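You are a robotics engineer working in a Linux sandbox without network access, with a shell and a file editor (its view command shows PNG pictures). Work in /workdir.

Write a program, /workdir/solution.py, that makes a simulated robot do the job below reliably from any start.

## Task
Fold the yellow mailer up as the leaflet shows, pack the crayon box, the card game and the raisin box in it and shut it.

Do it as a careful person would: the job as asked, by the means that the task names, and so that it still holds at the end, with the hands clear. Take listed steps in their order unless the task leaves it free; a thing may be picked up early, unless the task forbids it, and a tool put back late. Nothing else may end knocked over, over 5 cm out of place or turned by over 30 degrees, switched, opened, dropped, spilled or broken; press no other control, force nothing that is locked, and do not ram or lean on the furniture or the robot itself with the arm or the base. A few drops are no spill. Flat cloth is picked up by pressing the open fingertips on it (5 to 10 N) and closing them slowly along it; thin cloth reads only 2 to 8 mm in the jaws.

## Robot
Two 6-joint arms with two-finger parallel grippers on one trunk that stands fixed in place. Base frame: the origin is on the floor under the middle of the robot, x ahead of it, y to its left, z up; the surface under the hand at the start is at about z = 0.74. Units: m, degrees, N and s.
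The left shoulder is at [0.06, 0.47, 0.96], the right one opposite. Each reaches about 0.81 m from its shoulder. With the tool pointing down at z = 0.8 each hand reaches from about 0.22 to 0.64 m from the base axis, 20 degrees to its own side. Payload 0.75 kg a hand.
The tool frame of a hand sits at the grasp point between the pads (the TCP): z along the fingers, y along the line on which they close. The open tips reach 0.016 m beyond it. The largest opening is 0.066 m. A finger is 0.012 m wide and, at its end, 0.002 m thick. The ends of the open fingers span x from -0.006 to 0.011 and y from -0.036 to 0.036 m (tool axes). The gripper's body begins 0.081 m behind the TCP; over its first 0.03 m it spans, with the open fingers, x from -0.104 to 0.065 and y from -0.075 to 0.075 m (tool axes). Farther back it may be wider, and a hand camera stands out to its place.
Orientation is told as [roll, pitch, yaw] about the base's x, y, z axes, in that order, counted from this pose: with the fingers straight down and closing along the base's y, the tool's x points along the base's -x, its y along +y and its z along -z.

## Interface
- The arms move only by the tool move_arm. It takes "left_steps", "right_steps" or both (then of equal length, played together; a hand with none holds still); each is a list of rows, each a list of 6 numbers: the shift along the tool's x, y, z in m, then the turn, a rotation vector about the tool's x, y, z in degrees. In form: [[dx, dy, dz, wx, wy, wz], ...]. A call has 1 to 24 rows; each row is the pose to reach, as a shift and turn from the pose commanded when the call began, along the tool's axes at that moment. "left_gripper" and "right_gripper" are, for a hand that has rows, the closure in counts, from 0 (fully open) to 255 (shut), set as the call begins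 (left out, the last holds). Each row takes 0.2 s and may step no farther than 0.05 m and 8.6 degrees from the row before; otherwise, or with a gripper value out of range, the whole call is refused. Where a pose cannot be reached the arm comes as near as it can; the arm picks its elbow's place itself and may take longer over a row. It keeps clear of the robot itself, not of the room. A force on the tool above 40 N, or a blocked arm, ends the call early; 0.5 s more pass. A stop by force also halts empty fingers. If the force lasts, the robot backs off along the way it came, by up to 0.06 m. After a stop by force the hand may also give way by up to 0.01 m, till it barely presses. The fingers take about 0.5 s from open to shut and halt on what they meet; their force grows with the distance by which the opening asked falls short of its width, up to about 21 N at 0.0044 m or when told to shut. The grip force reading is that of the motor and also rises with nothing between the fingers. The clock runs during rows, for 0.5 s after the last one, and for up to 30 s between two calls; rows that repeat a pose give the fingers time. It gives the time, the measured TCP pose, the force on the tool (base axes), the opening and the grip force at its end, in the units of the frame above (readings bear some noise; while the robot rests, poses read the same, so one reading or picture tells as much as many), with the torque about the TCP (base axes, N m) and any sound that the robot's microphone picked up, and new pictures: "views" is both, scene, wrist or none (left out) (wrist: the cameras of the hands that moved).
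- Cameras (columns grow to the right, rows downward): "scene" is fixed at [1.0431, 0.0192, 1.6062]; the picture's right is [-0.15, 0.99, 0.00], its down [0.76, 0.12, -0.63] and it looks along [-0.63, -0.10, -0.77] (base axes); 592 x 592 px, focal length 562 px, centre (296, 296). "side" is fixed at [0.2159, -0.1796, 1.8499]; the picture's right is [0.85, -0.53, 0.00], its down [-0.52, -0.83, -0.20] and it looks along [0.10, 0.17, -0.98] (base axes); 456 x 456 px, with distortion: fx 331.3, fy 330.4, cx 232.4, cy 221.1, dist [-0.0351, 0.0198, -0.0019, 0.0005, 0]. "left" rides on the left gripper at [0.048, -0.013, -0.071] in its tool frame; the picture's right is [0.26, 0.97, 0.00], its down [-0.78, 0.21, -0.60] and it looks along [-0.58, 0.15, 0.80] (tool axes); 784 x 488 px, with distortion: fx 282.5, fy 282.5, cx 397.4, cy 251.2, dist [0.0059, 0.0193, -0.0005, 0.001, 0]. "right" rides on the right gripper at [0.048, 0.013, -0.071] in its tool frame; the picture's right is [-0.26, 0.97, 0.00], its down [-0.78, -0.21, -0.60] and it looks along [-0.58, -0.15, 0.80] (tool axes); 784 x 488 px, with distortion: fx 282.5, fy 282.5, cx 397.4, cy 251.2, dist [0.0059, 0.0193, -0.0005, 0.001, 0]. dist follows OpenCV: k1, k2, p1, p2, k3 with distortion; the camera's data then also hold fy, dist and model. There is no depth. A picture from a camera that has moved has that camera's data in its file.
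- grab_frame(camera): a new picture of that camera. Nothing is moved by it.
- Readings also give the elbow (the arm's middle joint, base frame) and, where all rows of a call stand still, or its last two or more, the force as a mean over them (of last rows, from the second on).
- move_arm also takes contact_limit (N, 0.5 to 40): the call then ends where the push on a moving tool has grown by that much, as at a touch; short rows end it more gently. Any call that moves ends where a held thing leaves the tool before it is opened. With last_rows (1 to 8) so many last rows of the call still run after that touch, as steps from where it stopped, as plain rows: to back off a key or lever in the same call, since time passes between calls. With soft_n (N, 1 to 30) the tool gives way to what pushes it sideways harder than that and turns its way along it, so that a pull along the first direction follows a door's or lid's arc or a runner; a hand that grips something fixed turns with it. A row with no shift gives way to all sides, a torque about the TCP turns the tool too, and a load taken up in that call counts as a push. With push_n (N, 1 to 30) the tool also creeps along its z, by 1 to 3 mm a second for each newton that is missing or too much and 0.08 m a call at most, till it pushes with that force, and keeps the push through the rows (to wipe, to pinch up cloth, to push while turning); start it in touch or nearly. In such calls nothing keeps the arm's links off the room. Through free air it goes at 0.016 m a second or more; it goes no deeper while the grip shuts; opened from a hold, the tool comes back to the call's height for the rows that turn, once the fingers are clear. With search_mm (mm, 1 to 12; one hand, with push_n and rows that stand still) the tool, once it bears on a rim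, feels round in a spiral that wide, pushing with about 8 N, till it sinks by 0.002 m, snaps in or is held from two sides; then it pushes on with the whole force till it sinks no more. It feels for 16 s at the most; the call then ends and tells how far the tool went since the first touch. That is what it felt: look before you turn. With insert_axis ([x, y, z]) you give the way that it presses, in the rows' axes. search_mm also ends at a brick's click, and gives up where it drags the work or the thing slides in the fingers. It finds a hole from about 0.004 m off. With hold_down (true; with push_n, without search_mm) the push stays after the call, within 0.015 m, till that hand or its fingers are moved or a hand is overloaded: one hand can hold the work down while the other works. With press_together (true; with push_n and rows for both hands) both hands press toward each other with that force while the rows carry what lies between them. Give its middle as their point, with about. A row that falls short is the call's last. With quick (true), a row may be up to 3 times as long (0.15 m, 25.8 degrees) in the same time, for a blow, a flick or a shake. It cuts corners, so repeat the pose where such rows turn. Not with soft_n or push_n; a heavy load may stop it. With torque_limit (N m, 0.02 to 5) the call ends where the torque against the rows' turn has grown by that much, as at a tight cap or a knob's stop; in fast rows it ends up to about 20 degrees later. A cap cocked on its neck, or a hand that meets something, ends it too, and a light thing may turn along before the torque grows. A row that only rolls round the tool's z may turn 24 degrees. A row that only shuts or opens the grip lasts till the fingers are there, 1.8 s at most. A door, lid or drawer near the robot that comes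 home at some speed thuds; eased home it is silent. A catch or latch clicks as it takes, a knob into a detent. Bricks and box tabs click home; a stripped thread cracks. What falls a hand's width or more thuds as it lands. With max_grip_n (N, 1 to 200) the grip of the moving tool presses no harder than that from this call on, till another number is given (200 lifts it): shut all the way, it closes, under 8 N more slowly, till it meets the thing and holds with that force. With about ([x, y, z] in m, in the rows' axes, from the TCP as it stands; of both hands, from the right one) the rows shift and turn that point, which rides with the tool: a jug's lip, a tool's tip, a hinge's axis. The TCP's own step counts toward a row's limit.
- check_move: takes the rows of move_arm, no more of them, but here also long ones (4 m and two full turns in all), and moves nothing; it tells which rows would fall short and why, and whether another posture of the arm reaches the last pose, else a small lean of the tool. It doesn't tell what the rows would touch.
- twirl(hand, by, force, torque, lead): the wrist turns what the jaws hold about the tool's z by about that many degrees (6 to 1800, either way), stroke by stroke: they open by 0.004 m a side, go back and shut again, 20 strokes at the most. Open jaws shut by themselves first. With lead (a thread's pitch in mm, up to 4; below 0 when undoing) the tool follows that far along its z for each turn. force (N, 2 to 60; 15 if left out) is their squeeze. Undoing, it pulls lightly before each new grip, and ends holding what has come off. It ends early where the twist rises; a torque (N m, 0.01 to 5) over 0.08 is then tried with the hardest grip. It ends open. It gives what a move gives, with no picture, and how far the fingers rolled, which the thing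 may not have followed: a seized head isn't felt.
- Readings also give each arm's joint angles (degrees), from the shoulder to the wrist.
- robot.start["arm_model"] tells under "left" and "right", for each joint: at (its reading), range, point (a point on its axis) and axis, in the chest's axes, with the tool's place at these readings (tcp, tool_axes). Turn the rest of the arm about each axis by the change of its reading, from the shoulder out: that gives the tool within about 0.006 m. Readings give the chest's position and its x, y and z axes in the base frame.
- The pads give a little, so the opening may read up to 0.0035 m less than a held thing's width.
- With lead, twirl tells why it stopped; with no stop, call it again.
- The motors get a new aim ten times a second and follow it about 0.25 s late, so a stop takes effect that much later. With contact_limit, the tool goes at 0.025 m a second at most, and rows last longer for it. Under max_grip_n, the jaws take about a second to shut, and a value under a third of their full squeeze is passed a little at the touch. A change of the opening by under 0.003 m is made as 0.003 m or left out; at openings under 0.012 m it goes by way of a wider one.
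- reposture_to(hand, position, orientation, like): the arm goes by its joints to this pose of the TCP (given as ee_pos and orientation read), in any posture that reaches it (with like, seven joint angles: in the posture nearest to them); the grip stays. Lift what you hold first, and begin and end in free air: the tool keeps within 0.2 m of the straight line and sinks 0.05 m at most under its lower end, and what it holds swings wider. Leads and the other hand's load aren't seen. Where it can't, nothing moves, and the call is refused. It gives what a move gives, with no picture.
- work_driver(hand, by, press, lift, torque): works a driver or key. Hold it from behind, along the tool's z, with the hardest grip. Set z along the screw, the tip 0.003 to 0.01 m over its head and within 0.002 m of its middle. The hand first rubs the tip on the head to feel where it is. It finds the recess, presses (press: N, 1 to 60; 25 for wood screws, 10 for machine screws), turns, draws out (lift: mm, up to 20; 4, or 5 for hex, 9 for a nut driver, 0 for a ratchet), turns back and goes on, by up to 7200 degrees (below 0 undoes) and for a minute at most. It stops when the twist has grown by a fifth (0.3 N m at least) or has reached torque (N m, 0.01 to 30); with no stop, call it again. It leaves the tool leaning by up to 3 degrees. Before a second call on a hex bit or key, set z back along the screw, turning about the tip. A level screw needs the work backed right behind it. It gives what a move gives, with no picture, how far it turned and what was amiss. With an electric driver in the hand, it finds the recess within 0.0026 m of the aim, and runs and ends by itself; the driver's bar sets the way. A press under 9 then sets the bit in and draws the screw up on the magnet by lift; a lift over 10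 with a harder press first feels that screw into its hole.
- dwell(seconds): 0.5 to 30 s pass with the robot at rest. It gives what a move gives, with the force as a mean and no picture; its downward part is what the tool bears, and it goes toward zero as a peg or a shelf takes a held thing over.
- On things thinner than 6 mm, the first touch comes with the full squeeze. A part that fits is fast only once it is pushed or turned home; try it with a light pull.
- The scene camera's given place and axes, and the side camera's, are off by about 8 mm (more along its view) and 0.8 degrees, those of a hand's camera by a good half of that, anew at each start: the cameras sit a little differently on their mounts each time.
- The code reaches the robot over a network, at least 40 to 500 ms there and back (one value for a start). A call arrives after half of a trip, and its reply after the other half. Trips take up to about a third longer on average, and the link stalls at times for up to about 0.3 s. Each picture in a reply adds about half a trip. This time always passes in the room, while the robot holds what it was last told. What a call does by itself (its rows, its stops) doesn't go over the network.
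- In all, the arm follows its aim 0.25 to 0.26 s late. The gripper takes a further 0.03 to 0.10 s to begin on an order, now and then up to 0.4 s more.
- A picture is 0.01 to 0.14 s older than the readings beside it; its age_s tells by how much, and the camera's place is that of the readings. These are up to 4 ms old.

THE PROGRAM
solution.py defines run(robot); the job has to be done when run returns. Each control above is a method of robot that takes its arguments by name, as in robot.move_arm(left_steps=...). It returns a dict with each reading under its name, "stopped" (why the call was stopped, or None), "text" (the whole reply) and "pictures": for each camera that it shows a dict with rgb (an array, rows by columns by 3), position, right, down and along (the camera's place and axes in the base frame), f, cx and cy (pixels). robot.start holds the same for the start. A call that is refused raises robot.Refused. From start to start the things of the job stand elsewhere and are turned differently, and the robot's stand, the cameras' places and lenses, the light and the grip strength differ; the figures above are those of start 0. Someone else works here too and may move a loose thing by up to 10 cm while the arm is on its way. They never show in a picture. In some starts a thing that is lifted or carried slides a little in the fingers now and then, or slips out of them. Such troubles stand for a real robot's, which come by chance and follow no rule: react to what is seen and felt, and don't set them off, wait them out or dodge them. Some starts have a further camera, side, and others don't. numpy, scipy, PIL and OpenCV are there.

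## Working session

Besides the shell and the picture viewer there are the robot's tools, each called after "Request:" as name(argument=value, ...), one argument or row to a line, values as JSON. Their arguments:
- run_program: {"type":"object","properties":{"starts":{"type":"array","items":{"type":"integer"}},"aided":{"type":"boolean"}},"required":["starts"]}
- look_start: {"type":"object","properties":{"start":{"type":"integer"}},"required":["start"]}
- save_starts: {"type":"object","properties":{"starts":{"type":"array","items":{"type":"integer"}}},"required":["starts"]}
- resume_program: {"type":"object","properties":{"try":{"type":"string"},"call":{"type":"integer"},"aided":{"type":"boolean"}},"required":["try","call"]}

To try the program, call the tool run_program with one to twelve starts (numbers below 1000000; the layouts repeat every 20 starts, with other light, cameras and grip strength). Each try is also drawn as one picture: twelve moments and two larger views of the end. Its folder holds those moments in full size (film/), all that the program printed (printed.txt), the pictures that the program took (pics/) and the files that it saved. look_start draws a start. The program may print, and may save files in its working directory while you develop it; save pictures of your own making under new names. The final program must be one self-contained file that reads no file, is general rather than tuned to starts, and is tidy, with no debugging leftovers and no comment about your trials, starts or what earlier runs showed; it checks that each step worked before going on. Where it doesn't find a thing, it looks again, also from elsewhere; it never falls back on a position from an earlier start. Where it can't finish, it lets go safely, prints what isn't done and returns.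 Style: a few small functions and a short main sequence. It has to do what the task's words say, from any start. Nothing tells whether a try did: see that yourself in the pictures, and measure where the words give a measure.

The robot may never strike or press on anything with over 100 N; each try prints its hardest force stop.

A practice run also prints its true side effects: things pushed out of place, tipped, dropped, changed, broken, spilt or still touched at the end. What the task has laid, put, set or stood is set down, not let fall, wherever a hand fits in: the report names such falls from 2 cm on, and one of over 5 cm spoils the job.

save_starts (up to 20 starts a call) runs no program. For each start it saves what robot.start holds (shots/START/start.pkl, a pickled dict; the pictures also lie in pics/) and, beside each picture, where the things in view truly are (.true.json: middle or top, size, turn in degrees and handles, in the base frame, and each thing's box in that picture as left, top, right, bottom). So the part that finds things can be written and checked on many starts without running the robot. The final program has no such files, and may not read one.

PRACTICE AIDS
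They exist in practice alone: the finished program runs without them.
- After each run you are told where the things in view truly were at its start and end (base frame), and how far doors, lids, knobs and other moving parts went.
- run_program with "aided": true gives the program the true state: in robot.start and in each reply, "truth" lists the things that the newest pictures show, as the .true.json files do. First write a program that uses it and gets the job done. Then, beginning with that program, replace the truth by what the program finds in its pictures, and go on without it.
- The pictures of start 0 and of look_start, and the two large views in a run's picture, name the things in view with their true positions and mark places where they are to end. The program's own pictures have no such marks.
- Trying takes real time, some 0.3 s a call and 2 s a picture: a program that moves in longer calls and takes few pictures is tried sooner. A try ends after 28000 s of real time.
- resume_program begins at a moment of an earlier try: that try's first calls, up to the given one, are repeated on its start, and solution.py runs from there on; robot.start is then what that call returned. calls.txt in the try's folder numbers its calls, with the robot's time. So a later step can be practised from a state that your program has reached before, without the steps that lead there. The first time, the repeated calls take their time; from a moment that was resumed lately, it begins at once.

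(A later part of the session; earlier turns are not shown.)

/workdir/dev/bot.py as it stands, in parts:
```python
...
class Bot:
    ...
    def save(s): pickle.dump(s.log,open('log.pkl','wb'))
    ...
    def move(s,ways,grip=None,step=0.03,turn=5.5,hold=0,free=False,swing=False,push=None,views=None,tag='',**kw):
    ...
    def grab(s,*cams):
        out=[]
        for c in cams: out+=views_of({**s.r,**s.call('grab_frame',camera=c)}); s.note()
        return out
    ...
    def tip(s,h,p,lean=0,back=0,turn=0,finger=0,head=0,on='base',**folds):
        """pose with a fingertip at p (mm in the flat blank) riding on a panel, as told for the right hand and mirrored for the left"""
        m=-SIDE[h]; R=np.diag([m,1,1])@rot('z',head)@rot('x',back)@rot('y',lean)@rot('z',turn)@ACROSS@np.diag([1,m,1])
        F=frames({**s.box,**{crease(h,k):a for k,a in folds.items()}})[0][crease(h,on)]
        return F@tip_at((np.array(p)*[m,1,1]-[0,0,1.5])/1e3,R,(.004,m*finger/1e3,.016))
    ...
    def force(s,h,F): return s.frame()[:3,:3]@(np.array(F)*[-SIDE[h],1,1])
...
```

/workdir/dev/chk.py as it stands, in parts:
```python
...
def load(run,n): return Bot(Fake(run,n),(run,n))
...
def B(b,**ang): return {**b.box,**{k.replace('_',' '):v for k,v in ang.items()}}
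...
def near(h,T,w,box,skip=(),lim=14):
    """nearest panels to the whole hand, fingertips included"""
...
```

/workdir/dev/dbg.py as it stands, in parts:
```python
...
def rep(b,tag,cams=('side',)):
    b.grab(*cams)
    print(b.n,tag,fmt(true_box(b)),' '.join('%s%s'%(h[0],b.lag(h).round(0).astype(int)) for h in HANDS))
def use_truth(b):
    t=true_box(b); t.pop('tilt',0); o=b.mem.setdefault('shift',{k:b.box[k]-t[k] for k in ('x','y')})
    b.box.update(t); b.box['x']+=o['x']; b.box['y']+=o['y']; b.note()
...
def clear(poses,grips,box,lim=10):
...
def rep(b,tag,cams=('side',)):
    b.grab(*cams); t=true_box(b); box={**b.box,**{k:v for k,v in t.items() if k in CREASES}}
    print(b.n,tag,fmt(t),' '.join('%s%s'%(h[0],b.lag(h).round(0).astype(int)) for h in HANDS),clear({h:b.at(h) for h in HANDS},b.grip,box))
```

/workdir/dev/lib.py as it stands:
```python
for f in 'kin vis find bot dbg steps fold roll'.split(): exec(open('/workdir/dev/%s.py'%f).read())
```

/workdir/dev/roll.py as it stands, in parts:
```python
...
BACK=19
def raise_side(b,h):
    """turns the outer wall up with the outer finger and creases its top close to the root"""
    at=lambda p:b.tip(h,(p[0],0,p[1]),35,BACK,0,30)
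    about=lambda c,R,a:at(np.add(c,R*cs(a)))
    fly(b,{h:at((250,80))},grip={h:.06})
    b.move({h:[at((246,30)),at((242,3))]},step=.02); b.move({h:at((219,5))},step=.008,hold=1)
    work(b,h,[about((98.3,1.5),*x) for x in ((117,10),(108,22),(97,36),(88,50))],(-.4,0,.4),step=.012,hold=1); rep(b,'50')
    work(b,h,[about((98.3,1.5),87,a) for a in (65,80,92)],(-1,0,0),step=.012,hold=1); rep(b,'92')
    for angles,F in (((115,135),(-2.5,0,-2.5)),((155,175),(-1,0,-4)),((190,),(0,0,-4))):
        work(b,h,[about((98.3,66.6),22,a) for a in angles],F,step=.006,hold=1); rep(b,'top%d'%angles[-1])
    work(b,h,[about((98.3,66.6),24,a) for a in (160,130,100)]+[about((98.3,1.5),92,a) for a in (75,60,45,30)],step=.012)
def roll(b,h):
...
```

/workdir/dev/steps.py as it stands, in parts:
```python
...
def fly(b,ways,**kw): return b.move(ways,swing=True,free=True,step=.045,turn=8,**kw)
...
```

View /workdir/runs/042_start16/film.png

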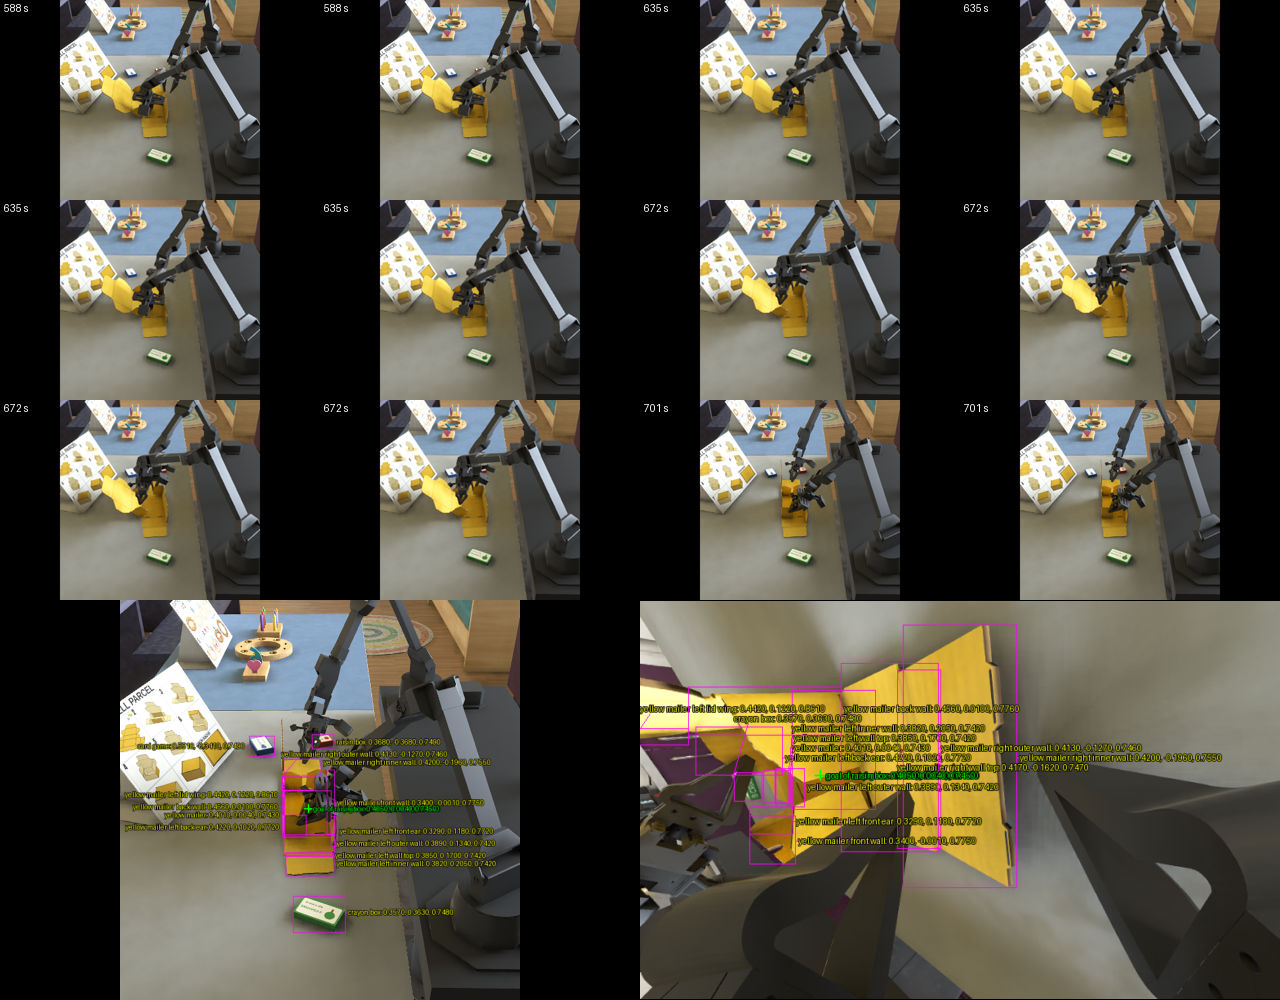

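```bash
cd /workdir/dev; cat > e1.py <<'E'
def run(robot):
    b=Bot(robot,('042_start16',243)); h,k='right','left'
    try:
        at=lambda p:b.tip(h,(p[0],0,p[1]),35,BACK,0,30)
        for p in ((242,6),(236,6),(231,6),(227,6),(223,6),(219,6)):
            b.move({h:at(p)},hold=1); rep(b,str(p),('right',)); print(b.r['right_contact_force'],b.r['right_wrist_torque'])
    finally: b.save()
E
./mk e1.py
```

```text
(no output)
```

Request:
resume_program(
  try="042_start16",
  call=243,
  aided=true,
)

```text
start 16: the program ran to its end; ended at 707 s after 12 calls; force stops 0; side effects: parcel left back ear is still touched; picture: runs/043_start16/film.png
truly, at the start (base frame, m): yellow mailer middle [0.35, 0.145, 0.741], turned 146.0 degrees; crayon box middle [0.357, 0.363, 0.748], turned -25.0 degrees; yellow mailer inside top [0.348, 0.142, 0.743], turned 146.0 degrees; card game middle [0.551, -0.341, 0.749], turned -67.0 degrees; raisin box middle [0.368, -0.368, 0.749], turned 21.0 degrees; yellow mailer front wall middle [0.4, 0.219, 0.741], turned to 0.0 degrees (shut 90.0, open 0.0); yellow mailer left lid wing middle [0.344, -0.064, 0.741], turned to 0.0 degrees (shut 90.0, open 0.0); yellow mailer right front ear middle [0.299, 0.284, 0.741], turned to -0.0 degrees (shut 90.0, open 0.0); yellow mailer right outer wall middle [0.241, 0.218, 0.741], turned to -0.0 degrees (shut 90.0, open 0.0); yellow mailer left front ear middle [0.499, 0.151, 0.741], turned to -0.0 degrees (shut 90.0, open 0.0); yellow mailer back wall middle [0.301, 0.071, 0.741], turned to -0.0 degrees (shut 90.0, open 0.0); yellow mailer tuck flap middle [0.206, -0.072, 0.741], turned to -0.0 degrees (shut 90.0, open 0.0); yellow mailer left outer wall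 middle [0.459, 0.072, 0.741], turned to -0.0 degrees (shut 90.0, open 0.0); yellow mailer right wall top middle [0.211, 0.238, 0.741], turned to -0.0 degrees (shut 90.0, open 0.0); yellow mailer lid middle [0.252, -0.002, 0.741], turned to -0.0 degrees (shut 90.0, open 0.0); yellow mailer right back ear middle [0.202, 0.139, 0.741], turned to 0.0 degrees (shut 90.0, open 0.0)
truly, at the end (base frame, m): yellow mailer middle [0.401, 0.004, 0.744], turned -85.0 degrees; crayon box middle [0.357, 0.363, 0.748], turned -25.0 degrees; yellow mailer inside top [0.405, 0.004, 0.745], turned -85.0 degrees; card game middle [0.551, -0.341, 0.749], turned -67.0 degrees; raisin box middle [0.368, -0.368, 0.749], turned 21.0 degrees; yellow mailer right inner wall middle [0.42, -0.196, 0.756], turned to 12.5 degrees (shut 90.0, open 0.0); yellow mailer left back ear middle [0.422, 0.102, 0.772], turned to 89.9 degrees (shut 90.0, open 0.0); yellow mailer right wall top middle [0.417, -0.162, 0.747], turned to 2.0 degrees (shut 90.0, open 0.0); yellow mailer left outer wall middle [0.389, 0.134, 0.741], turned to 1.3 degrees (shut 90.0, open 0.0); yellow mailer left front ear middle [0.329, 0.118, 0.772], turned to -1.0 degrees (shut 90.0, open 0.0); yellow mailer right outer wall middle [0.413, -0.127, 0.746], turned to -0.2 degrees (shut 90.0, open 0.0); yellow mailer left wall top middle [0.385, 0.17, 0.742], turned to 0.2 degrees (shut 90.0, open 0.0); yellow mailer left lid wing middle [0.442, 0.122, 0.861], turned to 0.0 degrees (shut 90.0, open 0.0); yellow mailer back wall middle [0.456, 0.01, 0.776], turned to 92.4 degrees (shut 90.0, open 0.0); yellow mailer right front ear middle [0.374, -0.094, 0.78], turned to 87.5 degrees (shut 90.0, open 0.0); yellow mailer left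 inner wall middle [0.382, 0.205, 0.742], turned to 0.0 degrees (shut 90.0, open 0.0)
truly, parts that move: yellow mailer front wall turns from 90 (shut) to 0 (open) degrees: 0 at the start, 0 to 82 on the way, 82 at the end; yellow mailer left lid wing turns from 90 (shut) to 0 (open) degrees: 0 at the start, 0 to 0 on the way, 0 at the end; yellow mailer right front ear turns from 90 (shut) to 0 (open) degrees: -0 at the start, -0 to 87.5 on the way, 87.5 at the end; yellow mailer right outer wall turns from 90 (shut) to 0 (open) degrees: -0 at the start, -0.2 to -0 on the way, -0.2 at the end; yellow mailer left front ear turns from 90 (shut) to 0 (open) degrees: -0 at the start, -1 to -0 on the way, -1 at the end; yellow mailer back wall turns from 90 (shut) to 0 (open) degrees: -0 at the start, -0 to 92.4 on the way, 92.4 at the end; yellow mailer tuck flap turns from 90 (shut) to 0 (open) degrees: -0 at the start, -0 to -0 on the way, -0 at the end; yellow mailer left outer wall turns from 90 (shut) to 0 (open) degrees: -0 at the start, -0 to 1.3 on the way, 1.3 at the end
245 (242, 6) front=82 back=92 LFE=-1 LBE=90 LO=1 RT=2 RI=12 | 401 4 -85 t1 l[ 0 -2 -1] r[0 2 2] 
[5.7, 1.3, -5.0] [0.14, 0.04, 0.11]
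247 (236, 6) front=82 back=92 LFE=-1 LBE=90 LO=1 RT=2 RI=12 | 401 4 -85 t1 l[ 0 -2 -1] r[ 1  0 -1] 
[-4.9, -3.3, 3.9] [0.12, 0.05, 0.18]
249 (231, 6) front=82 back=92 LFE=-1 LBE=90 LO=1 RT=2 RI=12 | 401 4 -85 t1 l[ 0 -2 -1] r[ 1  0 -1] 
[-5.1, -3.4, 3.9] [0.08, 0.05, 0.14]
251 (227, 6) back=92 LFE=-1 LBE=90 LO=1 RFE=88 RT=2 RI=12 | 401 4 -85 t1 l[ 0 -2 -1] r[ 1  0 -1] 
[-5.3, -2.4, 3.4] [0.12, 0.02, 0.18]
253 (223, 6) back=92 LFE=-1 LBE=90 LO=1 RFE=88 RT=2 RI=12 | 401 4 -85 t1 l[ 0 -2 -1] r[ 2  0 -1] 
[-4.9, -3.1, 3.7] [0.13, 0.01, 0.17]
255 (219, 6) back=92 LFE=-1 LBE=90 LO=1 RFE=88 RT=2 RI=12 | 401 4 -85 t1 l[ 0 -2 -1] r[ 1  1 -1] 
[-5.6, -3.5, 3.9] [0.11, 0.02, 0.17]
```

```bash
cd /workdir/dev; python3 - <<'E'
s=open('roll.py').read()
s=s.replace("""    fly(b,{h:at((250,80))},grip={h:.06})
    b.move({h:[at((246,30)),at((242,3))]},step=.02); b.move({h:at((219,5))},step=.008,hold=1)
""","""    if not skip:
        fly(b,{h:at((250,80))},grip={h:.06})
        b.move({h:[at((246,30)),at((242,7))]},step=.02); b.move({h:at((219,8))},step=.008,hold=1)
""").replace("def raise_side(b,h):","def raise_side(b,h,skip=0):")
open('roll.py','w').write(s)
E
cat > e1.py <<'E'
def run(robot):
    b=Bot(robot,('043_start16',255)); h,k='right','left'
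    try:
        raise_side(b,h,1); rep(b,'raised',('side','scene')); use_truth(b)
        roll(b,h)
        b.grab('scene','right','left')
    finally: b.save()
E
./mk e1.py
```

```text
(no output)
```

Request:
resume_program(
  try="043_start16",
  call=255,
  aided=true,
)

```text
start 16: the program crashed; ended at 723 s after 13 calls; force stops 0; side effects: parcel left back ear is still touched; picture: runs/044_start16/film.png
truly, at the start (base frame, m): yellow mailer middle [0.35, 0.145, 0.741], turned 146.0 degrees; crayon box middle [0.357, 0.363, 0.748], turned -25.0 degrees; yellow mailer inside top [0.348, 0.142, 0.743], turned 146.0 degrees; card game middle [0.551, -0.341, 0.749], turned -67.0 degrees; raisin box middle [0.368, -0.368, 0.749], turned 21.0 degrees; yellow mailer front wall middle [0.4, 0.219, 0.741], turned to 0.0 degrees (shut 90.0, open 0.0); yellow mailer left lid wing middle [0.344, -0.064, 0.741], turned to 0.0 degrees (shut 90.0, open 0.0); yellow mailer right front ear middle [0.299, 0.284, 0.741], turned to -0.0 degrees (shut 90.0, open 0.0); yellow mailer right outer wall middle [0.241, 0.218, 0.741], turned to -0.0 degrees (shut 90.0, open 0.0); yellow mailer left front ear middle [0.499, 0.151, 0.741], turned to -0.0 degrees (shut 90.0, open 0.0); yellow mailer back wall middle [0.301, 0.071, 0.741], turned to -0.0 degrees (shut 90.0, open 0.0); yellow mailer tuck flap middle [0.206, -0.072, 0.741], turned to -0.0 degrees (shut 90.0, open 0.0); yellow mailer left outer wall middle [0.459, 0.072, 0.741], turned to -0.0 degrees (shut 90.0, open 0.0); yellow mailer right wall top middle [0.211, 0.238, 0.741], turned to -0.0 degrees (shut 90.0, open 0.0); yellow mailer lid middle [0.252, -0.002, 0.741], turned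 to -0.0 degrees (shut 90.0, open 0.0); yellow mailer right back ear middle [0.202, 0.139, 0.741], turned to 0.0 degrees (shut 90.0, open 0.0)
truly, at the end (base frame, m): yellow mailer middle [0.401, 0.005, 0.743], turned -84.0 degrees; crayon box middle [0.357, 0.363, 0.748], turned -25.0 degrees; yellow mailer inside top [0.405, 0.005, 0.744], turned -84.0 degrees; card game middle [0.551, -0.341, 0.749], turned -67.0 degrees; raisin box middle [0.368, -0.368, 0.749], turned 21.0 degrees; yellow mailer left back ear middle [0.421, 0.102, 0.772], turned to 90.4 degrees (shut 90.0, open 0.0); yellow mailer right wall top middle [0.412, -0.108, 0.808], turned to 70.6 degrees (shut 90.0, open 0.0); yellow mailer left outer wall middle [0.388, 0.135, 0.741], turned to 0.7 degrees (shut 90.0, open 0.0); yellow mailer right outer wall middle [0.412, -0.102, 0.775], turned to 73.3 degrees (shut 90.0, open 0.0); yellow mailer left front ear middle [0.328, 0.118, 0.772], turned to -1.0 degrees (shut 90.0, open 0.0); yellow mailer right front ear middle [0.375, -0.094, 0.778], turned to 87.5 degrees (shut 90.0, open 0.0); yellow mailer left wall top middle [0.384, 0.171, 0.742], turned to 0.2 degrees (shut 90.0, open 0.0); yellow mailer right inner wall middle [0.409, -0.074, 0.811], turned to 34.8 degrees (shut 90.0, open 0.0); yellow mailer left lid wing middle [0.443, 0.122, 0.861], turned to 0.0 degrees (shut 90.0, open 0.0); yellow mailer right back ear middle [0.44, -0.087, 0.774], turned to 89.0 degrees (shut 90.0, open 0.0); yellow mailer right lid wing middle [0.466, -0.099, 0.864], turned to -1.3 degrees (shut 90.0, open 0.0)
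truly, parts that move: yellow mailer front wall turns from 90 (shut) to 0 (open) degrees: 0 at the start, 0 to 82 on the way, 82 at the end; yellow mailer left lid wing turns from 90 (shut) to 0 (open) degrees: 0 at the start, 0 to 0 on the way, 0 at the end; yellow mailer right front ear turns from 90 (shut) to 0 (open) degrees: -0 at the start, -0 to 87.5 on the way, 87.5 at the end; yellow mailer right outer wall turns from 90 (shut) to 0 (open) degrees: -0 at the start, -0.2 to 73.6 on the way, 73.3 at the end; yellow mailer left front ear turns from 90 (shut) to 0 (open) degrees: -0 at the start, -1 to -0 on the way, -1 at the end; yellow mailer back wall turns from 90 (shut) to 0 (open) degrees: -0 at the start, -0 to 92.4 on the way, 92.4 at the end; yellow mailer tuck flap turns from 90 (shut) to 0 (open) degrees: -0 at the start, -0 to -0 on the way, -0 at the end; yellow mailer left outer wall turns from 90 (shut) to 0 (open) degrees: -0 at the start, -0 to 1.8 on the way, 0.7 at the end
257 50 LFE=-1 LBE=91 LO=2 RFE=88 RBE=87 RO=19 RT=41 RI=38 | 401 4 -85 t2 l[ 0 -2 -1] r[5 3 1] 
259 92 LFE=-1 LBE=91 LO=1 RFE=88 RBE=89 RW=-2 RO=66 RT=48 RI=35 | 400 4 -85 t0 l[-1 -2 -1] r[3 2 1] 
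261 top135 LFE=-1 LBE=91 LO=1 RFE=88 RBE=89 RW=-3 RO=72 RT=58 RI=35 | 400 4 -85 t0 l[-1 -2 -1] r[ 4  1 -1] 
263 top175 LFE=-1 LBE=91 LO=1 RFE=88 RBE=89 RW=-1 RO=73 RT=70 RI=37 | 400 4 -85 t0 l[-1 -2 -1] r[5 1 4] 
265 top190 LFE=-1 LBE=90 LO=1 RFE=88 RBE=89 RW=-1 RO=74 RT=69 RI=38 | 401 5 -84 t0 l[ 0 -2 -1] r[4 3 9] 
268 raised LFE=-1 LBE=90 LO=1 RFE=88 RBE=89 RW=-1 RO=73 RT=71 RI=35 | 401 5 -84 t1 l[ 0 -2 -1] r[ 2  0 -2] 
Traceback (most recent call last):
  File "solution.py", line 531, in run
    roll(b,h)
    ~~~~^^^^^
  File "solution.py", line 518, in roll
    b.move({h:[raised(b.at(h),.06),at(180,110),at(175,95)]},step=.03,free=True)
    ~~~~~~^^^^^^^^^^^^^^^^^^^^^^^^^^^^^^^^^^^^^^^^^^^^^^^^^^^^^^^^^^^^^^^^^^^^^
  File "solution.py", line 258, in move
    for h in ways: path[h]+=list(s.leg(h,path[h][-1],to[h],np.arange(1,n+1)/n,swing))
                                 ~~~~~^^^^^^^^^^^^^^^^^^^^^^^^^^^^^^^^^^^^^^^^^^^^^^
  File "solution.py", line 250, in leg
    for k in t: q=s.solve(h,lerp(A,T,k),q); out.append(q)
                  ~~~~~~~^^^^^^^^^^^^^^^^^
  File "solution.py", line 245, in solve
    if q is None or np.any(q-off<LIM[:,0]+2) or np.any(q-off>LIM[:,1]-2): raise Trouble('the %s hand cannot reach %s %s'%(h,T[:3,3],q))
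                                                                          ^^^^^^^^^^^^^^^^^^^^^^^^^^^^^^^^^^^^^^^^^^^^^^^^^^^^^^^^^^^^^
<run_path>.Trouble: the right hand cannot reach [ 0.4043 -0.1744  0.8699] [ 35.0975  14.138  116.3057  31.6779  24.7305 180.0448]
```

```bash
cd /workdir/runs/044_start16; ls pics film; python3 - <<'E'
from PIL import Image
import glob
fs=sorted(glob.glob('pics/*side.png'))[-6:]
W=Image.new('RGB',(1500,1000))
for i,f in enumerate(fs):
    W.paste(Image.open(f).crop((170,130,330,290)).resize((500,500),Image.LANCZOS),(i%3*500,i//3*500))
W.save('/workdir/v/a.png')
E
```

```text
film:
00_681s.png
01_681s.png
02_718s.png
03_718s.png
04_718s.png
05_718s.png
06_723s.png
07_723s.png
08_723s.png
09_723s.png
10_723s.png
11_723s.png

pics:
308_right.json
308_right.png
310_side.json
310_side.png
312_side.json
312_side.png
314_side.json
314_side.png
316_side.json
316_side.png
319_side.json
319_side.png
321_side.json
321_side.png
322_scene.json
322_scene.png
```

View /workdir/runs/044_start16/film.png

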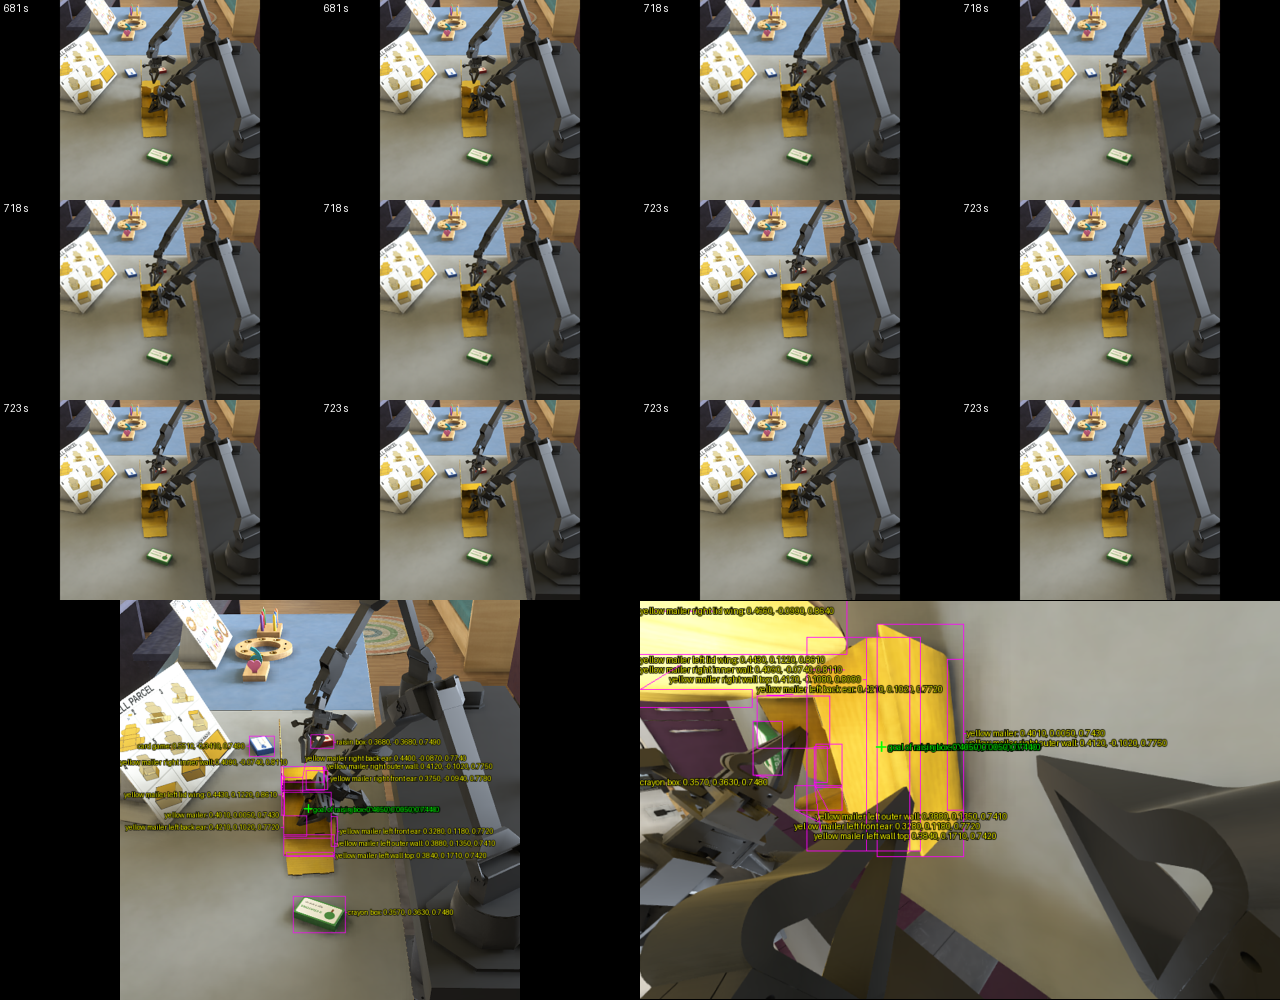

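```bash
cd /workdir; tail -22 runs/041_start16/printed.txt | cut -c1-170; cat dev/e_roll.py; python3 - <<'E'
from PIL import Image
Image.open('/workdir/runs/044_start16/pics/308_right.png').save('/workdir/v/a.png')
E
```

```text
211 ear front=82 back=41 LFE=-1 LBE=89 RFE=88 RBE=86 | 401 5 -85 t0 l[ 5 -1  0] r[ 1  0 -1] 
217   24 front=82 back=41 LFE=-1 LBE=89 RFE=88 RBE=86 RT=11 RI=12 | 401 4 -85 t0 l[ 4 -1  0] r[ 4  0 -1] 
219   pried front=82 back=41 LFE=-1 LBE=89 RFE=88 RBE=86 RT=16 RI=35 | 401 4 -85 t0 l[ 4 -1  0] r[2 0 2] 
221 rest front=82 back=41 LFE=-1 LBE=89 RFE=88 RBE=86 RT=2 RI=12 | 401 4 -85 t0 l[ 4 -1  0] r[-1  1  0] 
227 pried LFE=-1 LBE=89 RFE=88 RBE=86 RT=2 RI=12 | 400 5 -85 t0 l[-1  1 -1] r[ 0 -1 -2] 
pinch 0.0017 33.4
235 91 back=90 LFE=-1 LBE=89 RFE=88 RBE=86 RT=2 RI=12 | 401 4 -85 t0 l[-2  0  2] r[ 1  0 -1] 
237 pressed back=92 LFE=-1 LBE=89 RFE=88 RBE=86 RT=2 RI=12 | 401 4 -85 t0 l[ 0 -1 -1] r[1 0 0] 
239 alone LFE=-1 LBE=89 RFE=88 RBE=86 RT=2 RI=12 | 401 4 -85 t0 l[ 0 -1 -1] r[0 0 2] 
244   swung40 LFE=-1 LBE=91 LO=2 RFE=88 RBE=87 RW=-1 RO=19 RT=12 RI=25 | 401 4 -85 t2 l[ 0 -1 -1] r[1 1 1] 
246   swung76 LFE=-1 LBE=91 LO=2 RFE=88 RBE=88 RW=-1 RO=61 RT=10 RI=23 | 401 4 -85 t2 l[ 0 -2 -1] r[0 1 2] 
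248   swung100 lid=-2 LFE=-1 LBE=91 LO=2 RBE=89 RW=-5 RO=85 RT=10 RI=24 | 401 4 -85 t2 l[ 0 -2 -1] r[ 2  2 -1] 
251 swung front=82 back=92 LFE=-1 LBE=91 LO=2 RW=-2 RT=4 RI=14 | 400 4 -85 t2 l[ 0 -2 -1] r[1 0 0] 
255 up back=92 LFE=-1 LBE=91 LO=1 RFE=88 RW=-3 RO=74 RT=13 RI=35 | 400 5 -84 t0 l[ 0 -2 -1] r[1 0 0] 
257 135 LFE=-1 LBE=91 LO=1 RFE=88 RBE=89 RW=-5 RO=85 RT=16 RI=47 | 400 5 -84 t1 l[ 0 -2 -1] r[4 1 0] 
259 175 LFE=-1 LBE=90 LO=1 RFE=89 RBE=89 RW=-3 RO=87 RT=16 RI=78 | 401 5 -84 t0 l[ 0 -2 -1] r[2 4 4] 
261 205 LFE=-1 LBE=90 LO=1 RFE=89 RBE=90 RW=-3 RO=89 RT=16 RI=102 | 401 5 -84 t0 l[ 0 -2 -1] r[0 4 6] hands:28
263 225 front=82 LFE=-1 LBE=90 LO=1 RFE=90 RBE=90 RO=90 RT=14 RI=122 | 400 5 -84 t0 l[ 0 -2 -1] r[-3  1  5] r.fing~RO:4 hands:30
265 245 LFE=-1 LBE=91 RFE=90 RBE=90 RW=-2 RO=90 RT=17 RI=134 | 401 6 -84 t0 l[ 1 -2 -1] r[-4  2 10] r.fing~RO:1
[] 0.0089
267 shut LFE=-1 LBE=91 RFE=90 RBE=90 RW=-3 RO=90 RT=53 RI=125 | 402 6 -84 t0 l[ 2 -2 -1] r[-2  5 12] r.fing~RT:1
269 open LFE=-1 LBE=91 RFE=89 RBE=90 RW=-2 RO=90 RT=44 RI=116 | 402 6 -84 t0 l[ 2 -2 -1] r[-3  3 12] 
HIGH=(.36,-.2,.96,80,25,75)
def peek(b,tag):
    fly(b,both(HIGH),hold=1); rep(b,tag,('side','scene','left','right')); use_truth(b)
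def run(robot):
    b=Bot(robot,('029_start16',204))
    try:
        hold(b,'left',50,-15,0,20,40); rep(b,'held'); use_truth(b)
        stand_back(b); use_truth(b); span_walls(b); use_truth(b); roll(b,'right'); rep(b,'rolled')
        let_go(b,'left',.1); peek(b,'all')
    finally: b.save()
```

View /workdir/v/a.png

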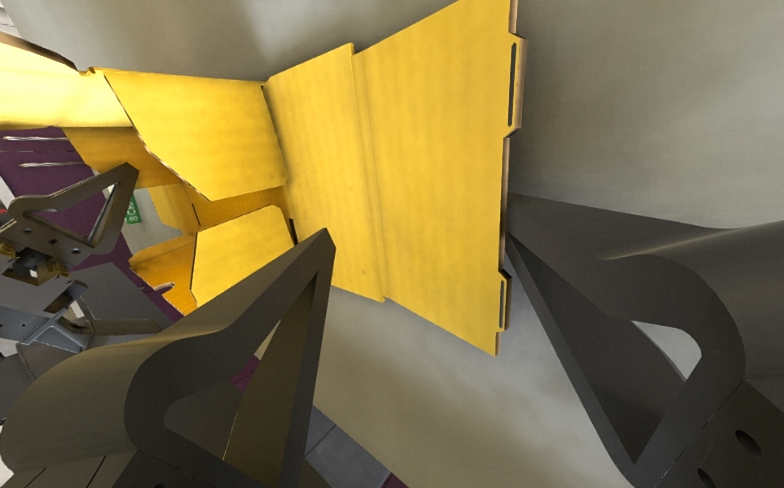

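```bash
cd /workdir/dev
cat > t.py <<'E'
exec(open('chk.py').read())
b=load('041_start16',239); h='right'
for yaw in (-85,-93):
  b.box['yaw']=yaw
  for BK,v in ((20,-18),(22,-15)):
    print('--',BK,v,yaw)
    at=lambda u,z,lean,gap:b.tip(h,(u,v,z),lean,BK,180,-gap/2)
    for (u,z,lean,gap),(o,t,i) in (((242,7,35,66),(0,2,12)),((185,18,35,66),(15,14,26)),((158,46,35,66),(35,10,20)),((118,76,35,66),(75,8,16)),((100,82,35,66),(90,8,16)),((83,78,35,66),(90,35,25)),((104,71,35,27),(90,20,20)),((102,52,35,27),(90,65,28)),((101,45,18,27),(90,90,35)),((101,35,0,27),(90,90,60)),((100,35,0,10),(90,90,90))):
        T=at(u,z,lean,gap); X=B(b,right_outer=o,right_top=t,right_inner=i)
        print((u,z,lean),near(h,T,gap/1e3,X,('RO','RT')),clear({h:T,'left':b.at('left')},{h:gap/1e3,'left':0},X,0))
E
python3 t.py
```

```text
-- 20 -18 -85
(242, 7, 35) [ 24  26 128  99  27 -81] room 130 tips~RI:13 
(185, 18, 35) [ 33  27 123  99  22 -71] room 127 fing~RI:11 
(158, 46, 35) [ 37  23 120  86  20 -54] room 132 tips~RI:-1 
(118, 76, 35) [ 42  22 114  66  18 -29] room 138 tips~RI:1 
(100, 82, 35) [ 44  22 111  60  18 -21] room 139 tips~RI:4 
(83, 78, 35) [ 46  25 109  57  17 -17] room 136 tips~RI:-0 
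(104, 71, 35) [ 42  24 114  73  18 -36] room 136 tips~RFE:10 tips~RI:-1 
(102, 52, 35) [ 42  27 114  82  17 -45] room 131 tips~RFE:4 tips~RI:-1 
(101, 45, 18) [ 49  29 106  -1  19  42] room 125 tips~RFE:3 tips~RI:-0 
(101, 35, 0) [ 55  36  93 -24  41  67] room 120 fing~front:13 tips~RFE:3 tips~RI:-1 
(100, 35, 0) [ 55  35  94 -24  40  67] room 121 fing~front:13 tips~RFE:2 tips~RI:0 
-- 22 -15 -85
(242, 7, 35) [ 24  26 129 105  27 -87] room 130 tips~RI:13 
(185, 18, 35) [ 33  27 124 105  22 -78] room 126 fing~RI:11 
(158, 46, 35) [ 37  23 121  92  19 -61] room 130 tips~RI:-0 
(118, 76, 35) [ 43  22 115  71  16 -35] room 137 tips~RI:1 
(100, 82, 35) [ 45  22 112  64  16 -25] room 138 tips~RI:4 
(83, 78, 35) [ 47  24 109  61  15 -21] room 135 tips~RI:-1 
(104, 71, 35) [ 42  24 115  79  16 -43] room 136 tips~RFE:11 tips~RI:-0 
(102, 52, 35) [ 42  27 115  89  16 -53] room 130 tips~RFE:4 tips~RI:-0 
(101, 45, 18) [ 50  29 106  -6  17  47] room 124 tips~RFE:3 tips~RI:-1 
(101, 35, 0) [ 56  36  93 -27  39  70] room 120 fing~front:14 tips~RFE:3 tips~RI:-1 
(100, 35, 0) [ 55  35  95 -28  38  70] room 120 fing~front:14 tips~RFE:2 fing~RI:0 
-- 20 -18 -93
(242, 7, 35) [ 30  23 136 126  24 -96] room 94 tips~RI:13 
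(185, 18, 35) [ 39  24 129 126  17 -87] room 99 fing~RI:11 
(158, 46, 35) [ 42  21 125 108  12 -65] room 108 tips~RI:-1 
(118, 76, 35) [ 47  20 118  68  10 -21] room 121 tips~RI:1 
(100, 82, 35) [ 48  21 114  53  10  -5] room 124 tips~RI:4 
(83, 78, 35) [ 50  23 111  47  10   3] room 124 tips~RI:-0 
(104, 71, 35) [ 46  22 118  82  10 -36] room 119 tips~RFE:10 tips~RI:-1 
(102, 52, 35) [ 46  25 117 100   9 -53] room 112 tips~RFE:4 tips~RI:-1 
(101, 45, 18) [ 53  28 107 -17  19  67] room 111 tips~RFE:3 tips~RI:-0 
(101, 35, 0) [ 58  37  92 -25  44  78] room 110 fing~front:13 tips~RFE:3 tips~RI:-1 hands:25
(100, 35, 0) [ 57  36  94 -26  43  78] room 110 fing~front:13 tips~RFE:2 tips~RI:0 
-- 22 -15 -93
(242, 7, 35) [  30   23  137  132   25 -102] room 94 tips~RI:13 
(185, 18, 35) [ 39  24 129 134  18 -96] room 98 fing~RI:11 
(158, 46, 35) [ 43  21 125 119  12 -77] room 107 tips~RI:-0 
(118, 76, 35) [ 47  20 118  76   8 -30] room 121 tips~RI:1 
(100, 82, 35) [ 49  21 115  57   8  -9] room 124 tips~RI:4 
(83, 78, 35) [ 50  23 111  48   7   1] room 123 tips~RI:-1 
(104, 71, 35) [ 46  22 118  93   8 -48] room 118 tips~RFE:11 tips~RI:-0 
(102, 52, 35) [ 47  26 118 113   9 -68] room 112 tips~RFE:4 tips~RI:-0 
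(101, 45, 18) [ 53  28 108 -23  18  73] room 111 tips~RFE:3 tips~RI:-1 
(101, 35, 0) [ 58  37  92 -28  44  81] room 110 fing~front:14 tips~RFE:3 tips~RI:-1 hands:24
(100, 35, 0) [ 58  36  94 -29  43  81] room 109 fing~front:14 tips~RFE:2 fing~RI:0 
```

```bash
cd /workdir/dev; python3 - <<'E'
s=open('roll.py').read()
s=s[:s.index('BACK=19')]+'''def roll(b,h,skip=0):
    at=lambda u,z,lean=35,gap=66:b.tip(h,(u,-18,z),lean,20,180,-gap/2)
    fly(b,{h:at(252,80)},grip={h:.066})
    b.move({h:[at(248,30),at(244,8)]},step=.02)
    b.move({h:[at(215,9),at(198,12),at(184,18)]},step=.008,hold=1); rep(b,'under')
    b.move({h:[at(171,29),at(157,47)]},step=.008,hold=1); rep(b,'35')
    b.move({h:[at(140,63),at(118,76)]},step=.008,hold=1); rep(b,'70')
    b.move({h:[at(100,82)]},step=.008,hold=1,push={h:b.force(h,(-1,0,0))}); rep(b,'90')
    b.move({h:[at(82,78)]},step=.008,hold=1,push={h:b.force(h,(-1,0,0))}); rep(b,'over')
    b.move({h:at(84,77,35,27)},grip={h:.027},hold=3); rep(b,'narrow')
    b.move({h:[at(104,72,35,27)]},step=.008,hold=1); rep(b,'back')
    b.move({h:[at(103,62,35,27),at(100,52,35,27)]},step=.006,hold=1,push={h:b.force(h,(-1,0,-1))}); rep(b,'top')
    b.move({h:[at(100.5,45,18,27)]},turn=2,hold=1,push={h:b.force(h,(-1,0,-2))}); rep(b,'18')
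    b.move({h:[at(101,33,0,27)]},turn=3,hold=1,push={h:b.force(h,(0,0,-2))}); rep(b,'0')
    r=b.move({h:at(99.5,33,0,9)},grip={h:0},step=.004,hold=3); print([l for l in r['text'].split('\\n') if 'ound' in l or 'click' in l],b.r[h+'_width']); rep(b,'shut')
    b.move({},grip={h:.03},hold=2); rep(b,'open')
'''
open('roll.py','w').write(s)
E
cat > e1.py <<'E'
def run(robot):
    b=Bot(robot,('041_start16',239)); h,k='right','left'
    try:
        roll(b,h)
        b.grab('scene','right','left')
    finally: b.save()
E
./mk e1.py
```

```text
(no output)
```

Request:
resume_program(
  try="041_start16",
  call=239,
  aided=true,
)

```text
start 16: the program ran to its end; ended at 715 s after 29 calls; force stops 0; side effects: parcel right front ear is still touched; parcel left back ear is still touched; parcel right roll is still touched; parcel right inner is still touched; picture: runs/045_start16/film.png
truly, at the start (base frame, m): yellow mailer middle [0.35, 0.145, 0.741], turned 146.0 degrees; crayon box middle [0.357, 0.363, 0.748], turned -25.0 degrees; yellow mailer inside top [0.348, 0.142, 0.743], turned 146.0 degrees; card game middle [0.551, -0.341, 0.749], turned -67.0 degrees; raisin box middle [0.368, -0.368, 0.749], turned 21.0 degrees; yellow mailer front wall middle [0.4, 0.219, 0.741], turned to 0.0 degrees (shut 90.0, open 0.0); yellow mailer left lid wing middle [0.344, -0.064, 0.741], turned to 0.0 degrees (shut 90.0, open 0.0); yellow mailer right front ear middle [0.299, 0.284, 0.741], turned to -0.0 degrees (shut 90.0, open 0.0); yellow mailer right outer wall middle [0.241, 0.218, 0.741], turned to -0.0 degrees (shut 90.0, open 0.0); yellow mailer left front ear middle [0.499, 0.151, 0.741], turned to -0.0 degrees (shut 90.0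, open 0.0); yellow mailer back wall middle [0.301, 0.071, 0.741], turned to -0.0 degrees (shut 90.0, open 0.0); yellow mailer tuck flap middle [0.206, -0.072, 0.741], turned to -0.0 degrees (shut 90.0, open 0.0); yellow mailer left outer wall middle [0.459, 0.072, 0.741], turned to -0.0 degrees (shut 90.0, open 0.0); yellow mailer right wall top middle [0.211, 0.238, 0.741], turned to -0.0 degrees (shut 90.0, open 0.0); yellow mailer lid middle [0.252, -0.002, 0.741], turned to -0.0 degrees (shut 90.0, open 0.0); yellow mailer right back ear middle [0.202, 0.139, 0.741], turned to 0.0 degrees (shut 90.0, open 0.0)
truly, at the end (base frame, m): yellow mailer middle [0.409, 0.019, 0.744], turned -85.0 degrees; crayon box middle [0.357, 0.363, 0.748], turned -25.0 degrees; yellow mailer inside top [0.413, 0.02, 0.745], turned -85.0 degrees; card game middle [0.551, -0.341, 0.749], turned -67.0 degrees; raisin box middle [0.368, -0.368, 0.749], turned 21.0 degrees; yellow mailer left back ear middle [0.43, 0.116, 0.772], turned to 93.6 degrees (shut 90.0, open 0.0); yellow mailer right wall top middle [0.422, -0.114, 0.805], turned to 14.3 degrees (shut 90.0, open 0.0); yellow mailer right outer wall middle [0.42, -0.096, 0.774], turned to 56.2 degrees (shut 90.0, open 0.0); yellow mailer right front ear middle [0.382, -0.081, 0.781], turned to 81.6 degrees (shut 90.0, open 0.0); yellow mailer right inner wall middle [0.422, -0.118, 0.839], turned to 12.5 degrees (shut 90.0, open 0.0); yellow mailer right back ear middle [0.448, -0.072, 0.776], turned to 89.3 degrees (shut 90.0, open 0.0); yellow mailer left outer wall middle [0.397, 0.15, 0.742], turned to 1.4 degrees (shut 90.0, open 0.0); yellow mailer left front ear middle [0.337, 0.134, 0.772], turned to -1.0 degrees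 (shut 90.0, open 0.0); yellow mailer left wall top middle [0.394, 0.186, 0.742], turned to 1.3 degrees (shut 90.0, open 0.0); yellow mailer left lid wing middle [0.46, 0.139, 0.861], turned to 0.0 degrees (shut 90.0, open 0.0); yellow mailer right lid wing middle [0.477, -0.083, 0.867], turned to 9.7 degrees (shut 90.0, open 0.0)
truly, parts that move: yellow mailer front wall turns from 90 (shut) to 0 (open) degrees: 0 at the start, 0 to 82 on the way, 82 at the end; yellow mailer left lid wing turns from 90 (shut) to 0 (open) degrees: 0 at the start, 0 to 0 on the way, 0 at the end; yellow mailer right front ear turns from 90 (shut) to 0 (open) degrees: -0 at the start, -0 to 88.2 on the way, 81.6 at the end; yellow mailer right outer wall turns from 90 (shut) to 0 (open) degrees: -0 at the start, -0.2 to 82.9 on the way, 56.2 at the end; yellow mailer left front ear turns from 90 (shut) to 0 (open) degrees: -0 at the start, -1 to -0 on the way, -1 at the end; yellow mailer back wall turns from 90 (shut) to 0 (open) degrees: -0 at the start, -0 to 92.4 on the way, 92.4 at the end; yellow mailer tuck flap turns from 90 (shut) to 0 (open) degrees: -0 at the start, -0 to -0 on the way, -0 at the end; yellow mailer left outer wall turns from 90 (shut) to 0 (open) degrees: -0 at the start, -0 to 2.6 on the way, 1.4 at the end
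243 under back=92 LFE=-1 LBE=91 LO=2 RFE=88 RBE=86 RO=5 RT=11 RI=25 | 401 4 -85 t2 l[ 1 -1 -1] r[4 1 0] r.fing~RI:1
245 35 LFE=-1 LBE=91 LO=2 RFE=88 RBE=88 RO=26 RT=8 RI=18 | 401 4 -85 t2 l[ 1 -1 -1] r[ 9  4 -2] r.fing~RI:1
247 70 LFE=-1 LBE=91 LO=2 RFE=88 RBE=89 RO=67 RI=4 | 401 4 -85 t2 l[ 1 -1 -1] r[ 8  3 -2] r.fing~RI:3
249 90 LFE=-1 LBE=91 LO=3 RFE=88 RBE=89 RO=81 RT=-11 RI=-20 | 401 4 -85 t3 l[ 1 -1 -1] r[ 9  4 -4] r.fing~RI:0
251 over LFE=-1 LBE=91 LO=3 RFE=88 RBE=89 RO=83 RT=-16 RI=-20 | 404 6 -84 t3 l[ 2  0 -1] r[22 13 -5] r.fing~RI:1
253 narrow LFE=-1 LBE=92 LO=2 LT=1 RFE=88 RBE=89 RO=83 RT=-20 RI=-14 | 405 12 -85 t2 l[ 7  3 -1] r[14  8 -5] r.fing~RI:1
255 back LFE=-1 LBE=92 LO=2 LT=1 RFE=88 RBE=89 RO=74 RT=-9 RI=-5 | 404 12 -85 t2 l[ 7  3 -1] r[ 4  1 -1] r.fing~RI:1
257 top LFE=-1 LBE=92 LO=1 LT=1 RFE=88 RBE=89 RO=76 RT=-12 RI=-7 | 404 12 -85 t0 l[ 6  3 -1] r[ 4  0 -2] r.fing~RI:1 r.rail~RI:7
259 18 LFE=-1 LBE=92 LO=1 LT=1 RFE=85 RBE=89 RO=67 RT=-4 RI=7 | 405 13 -85 t0 l[ 7  3 -1] r[12  6  1] r.fing~RI:1 r.rail~RI:5
261 0 LFE=-1 LBE=93 LO=2 LT=1 RFE=83 RBE=89 RW=1 RO=56 RT=11 RI=16 | 409 19 -84 t1 l[13  8 -2] r[17 14 13] r.fing~RI:2 r.rail~RI:9
[] 0.036
263 shut LFE=-1 LBE=93 LO=1 LT=1 RFE=82 RBE=89 RW=7 RO=56 RT=14 RI=13 | 409 19 -85 t1 l[13  8 -1] r[ 8 13 13] r.rail~RI:9
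265 open LFE=-1 LBE=94 LO=1 LT=1 RFE=82 RBE=89 RW=10 RO=56 RT=14 RI=13 | 409 19 -85 t1 l[13  8 -1] r[ 8 12 13] r.fing~RI:1 r.rail~RI:9
```

```bash
cd /workdir/dev; python3 - <<'E'
s=open('roll.py').read()
s=s[:s.index('def roll(')]+'''def lift_side(b,h):
    at=lambda u,z,lean=35,gap=66:b.tip(h,(u,-18,z),lean,20,180,-gap/2)
    fly(b,{h:at(252,80)},grip={h:.066})
    b.move({h:[at(248,30),at(244,8)]},step=.02)
    b.move({h:[at(215,9),at(195,14),at(178,24),at(170,40)]},step=.012,hold=1,push={h:b.force(h,(-1,0,.5))}); rep(b,'under')
    b.move({h:[at(200,20),at(240,20),at(255,40)]},step=.02)
def roll(b,h):
    at=lambda u,z,lean=32,gap=0:b.tip(h,(u,-18,z),lean,20,180,gap/2)
    go=lambda way,F,**kw:b.move({h:way},hold=1,push={h:b.force(h,F)},**kw)
    fly(b,{h:at(245,45)},grip={h:0}); rep(b,'start')
    go([at(232,20),at(205,22),at(180,26)],(-.7,0,0),step=.012); rep(b,'under')
    go([at(170,34),at(157,50)],(-1.2,0,.5),step=.008); rep(b,'35')
    go([at(140,65),at(118,77)],(-1.3,0,0),step=.008); rep(b,'70')
    go([at(100,82)],(-1.3,0,0),step=.008); rep(b,'90')
    go([at(83,81,32,28)],(-1.5,0,-1),grip={h:.028},step=.006); rep(b,'over')
    go([at(79,73,32,28),at(76,65,32,28)],(-1.5,0,-2),step=.006); rep(b,'top')
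    go([at(74,52,16,28)],(-.5,0,-2),turn=2); rep(b,'16')
    go([at(73,33,0,28)],(0,0,-2),turn=3); rep(b,'0')
    r=b.move({h:at(90.5,33,0,9)},grip={h:0},step=.004,hold=3); print([l for l in r['text'].split('\\n') if 'ound' in l or 'click' in l],b.r[h+'_width']); rep(b,'shut')
    b.move({},grip={h:.03},hold=2); rep(b,'open')
'''
open('roll.py','w').write(s)
E
sed -i 's/        roll(b,h)/        lift_side(b,h); roll(b,h)/' e1.py
./mk e1.py
```

```text
(no output)
```

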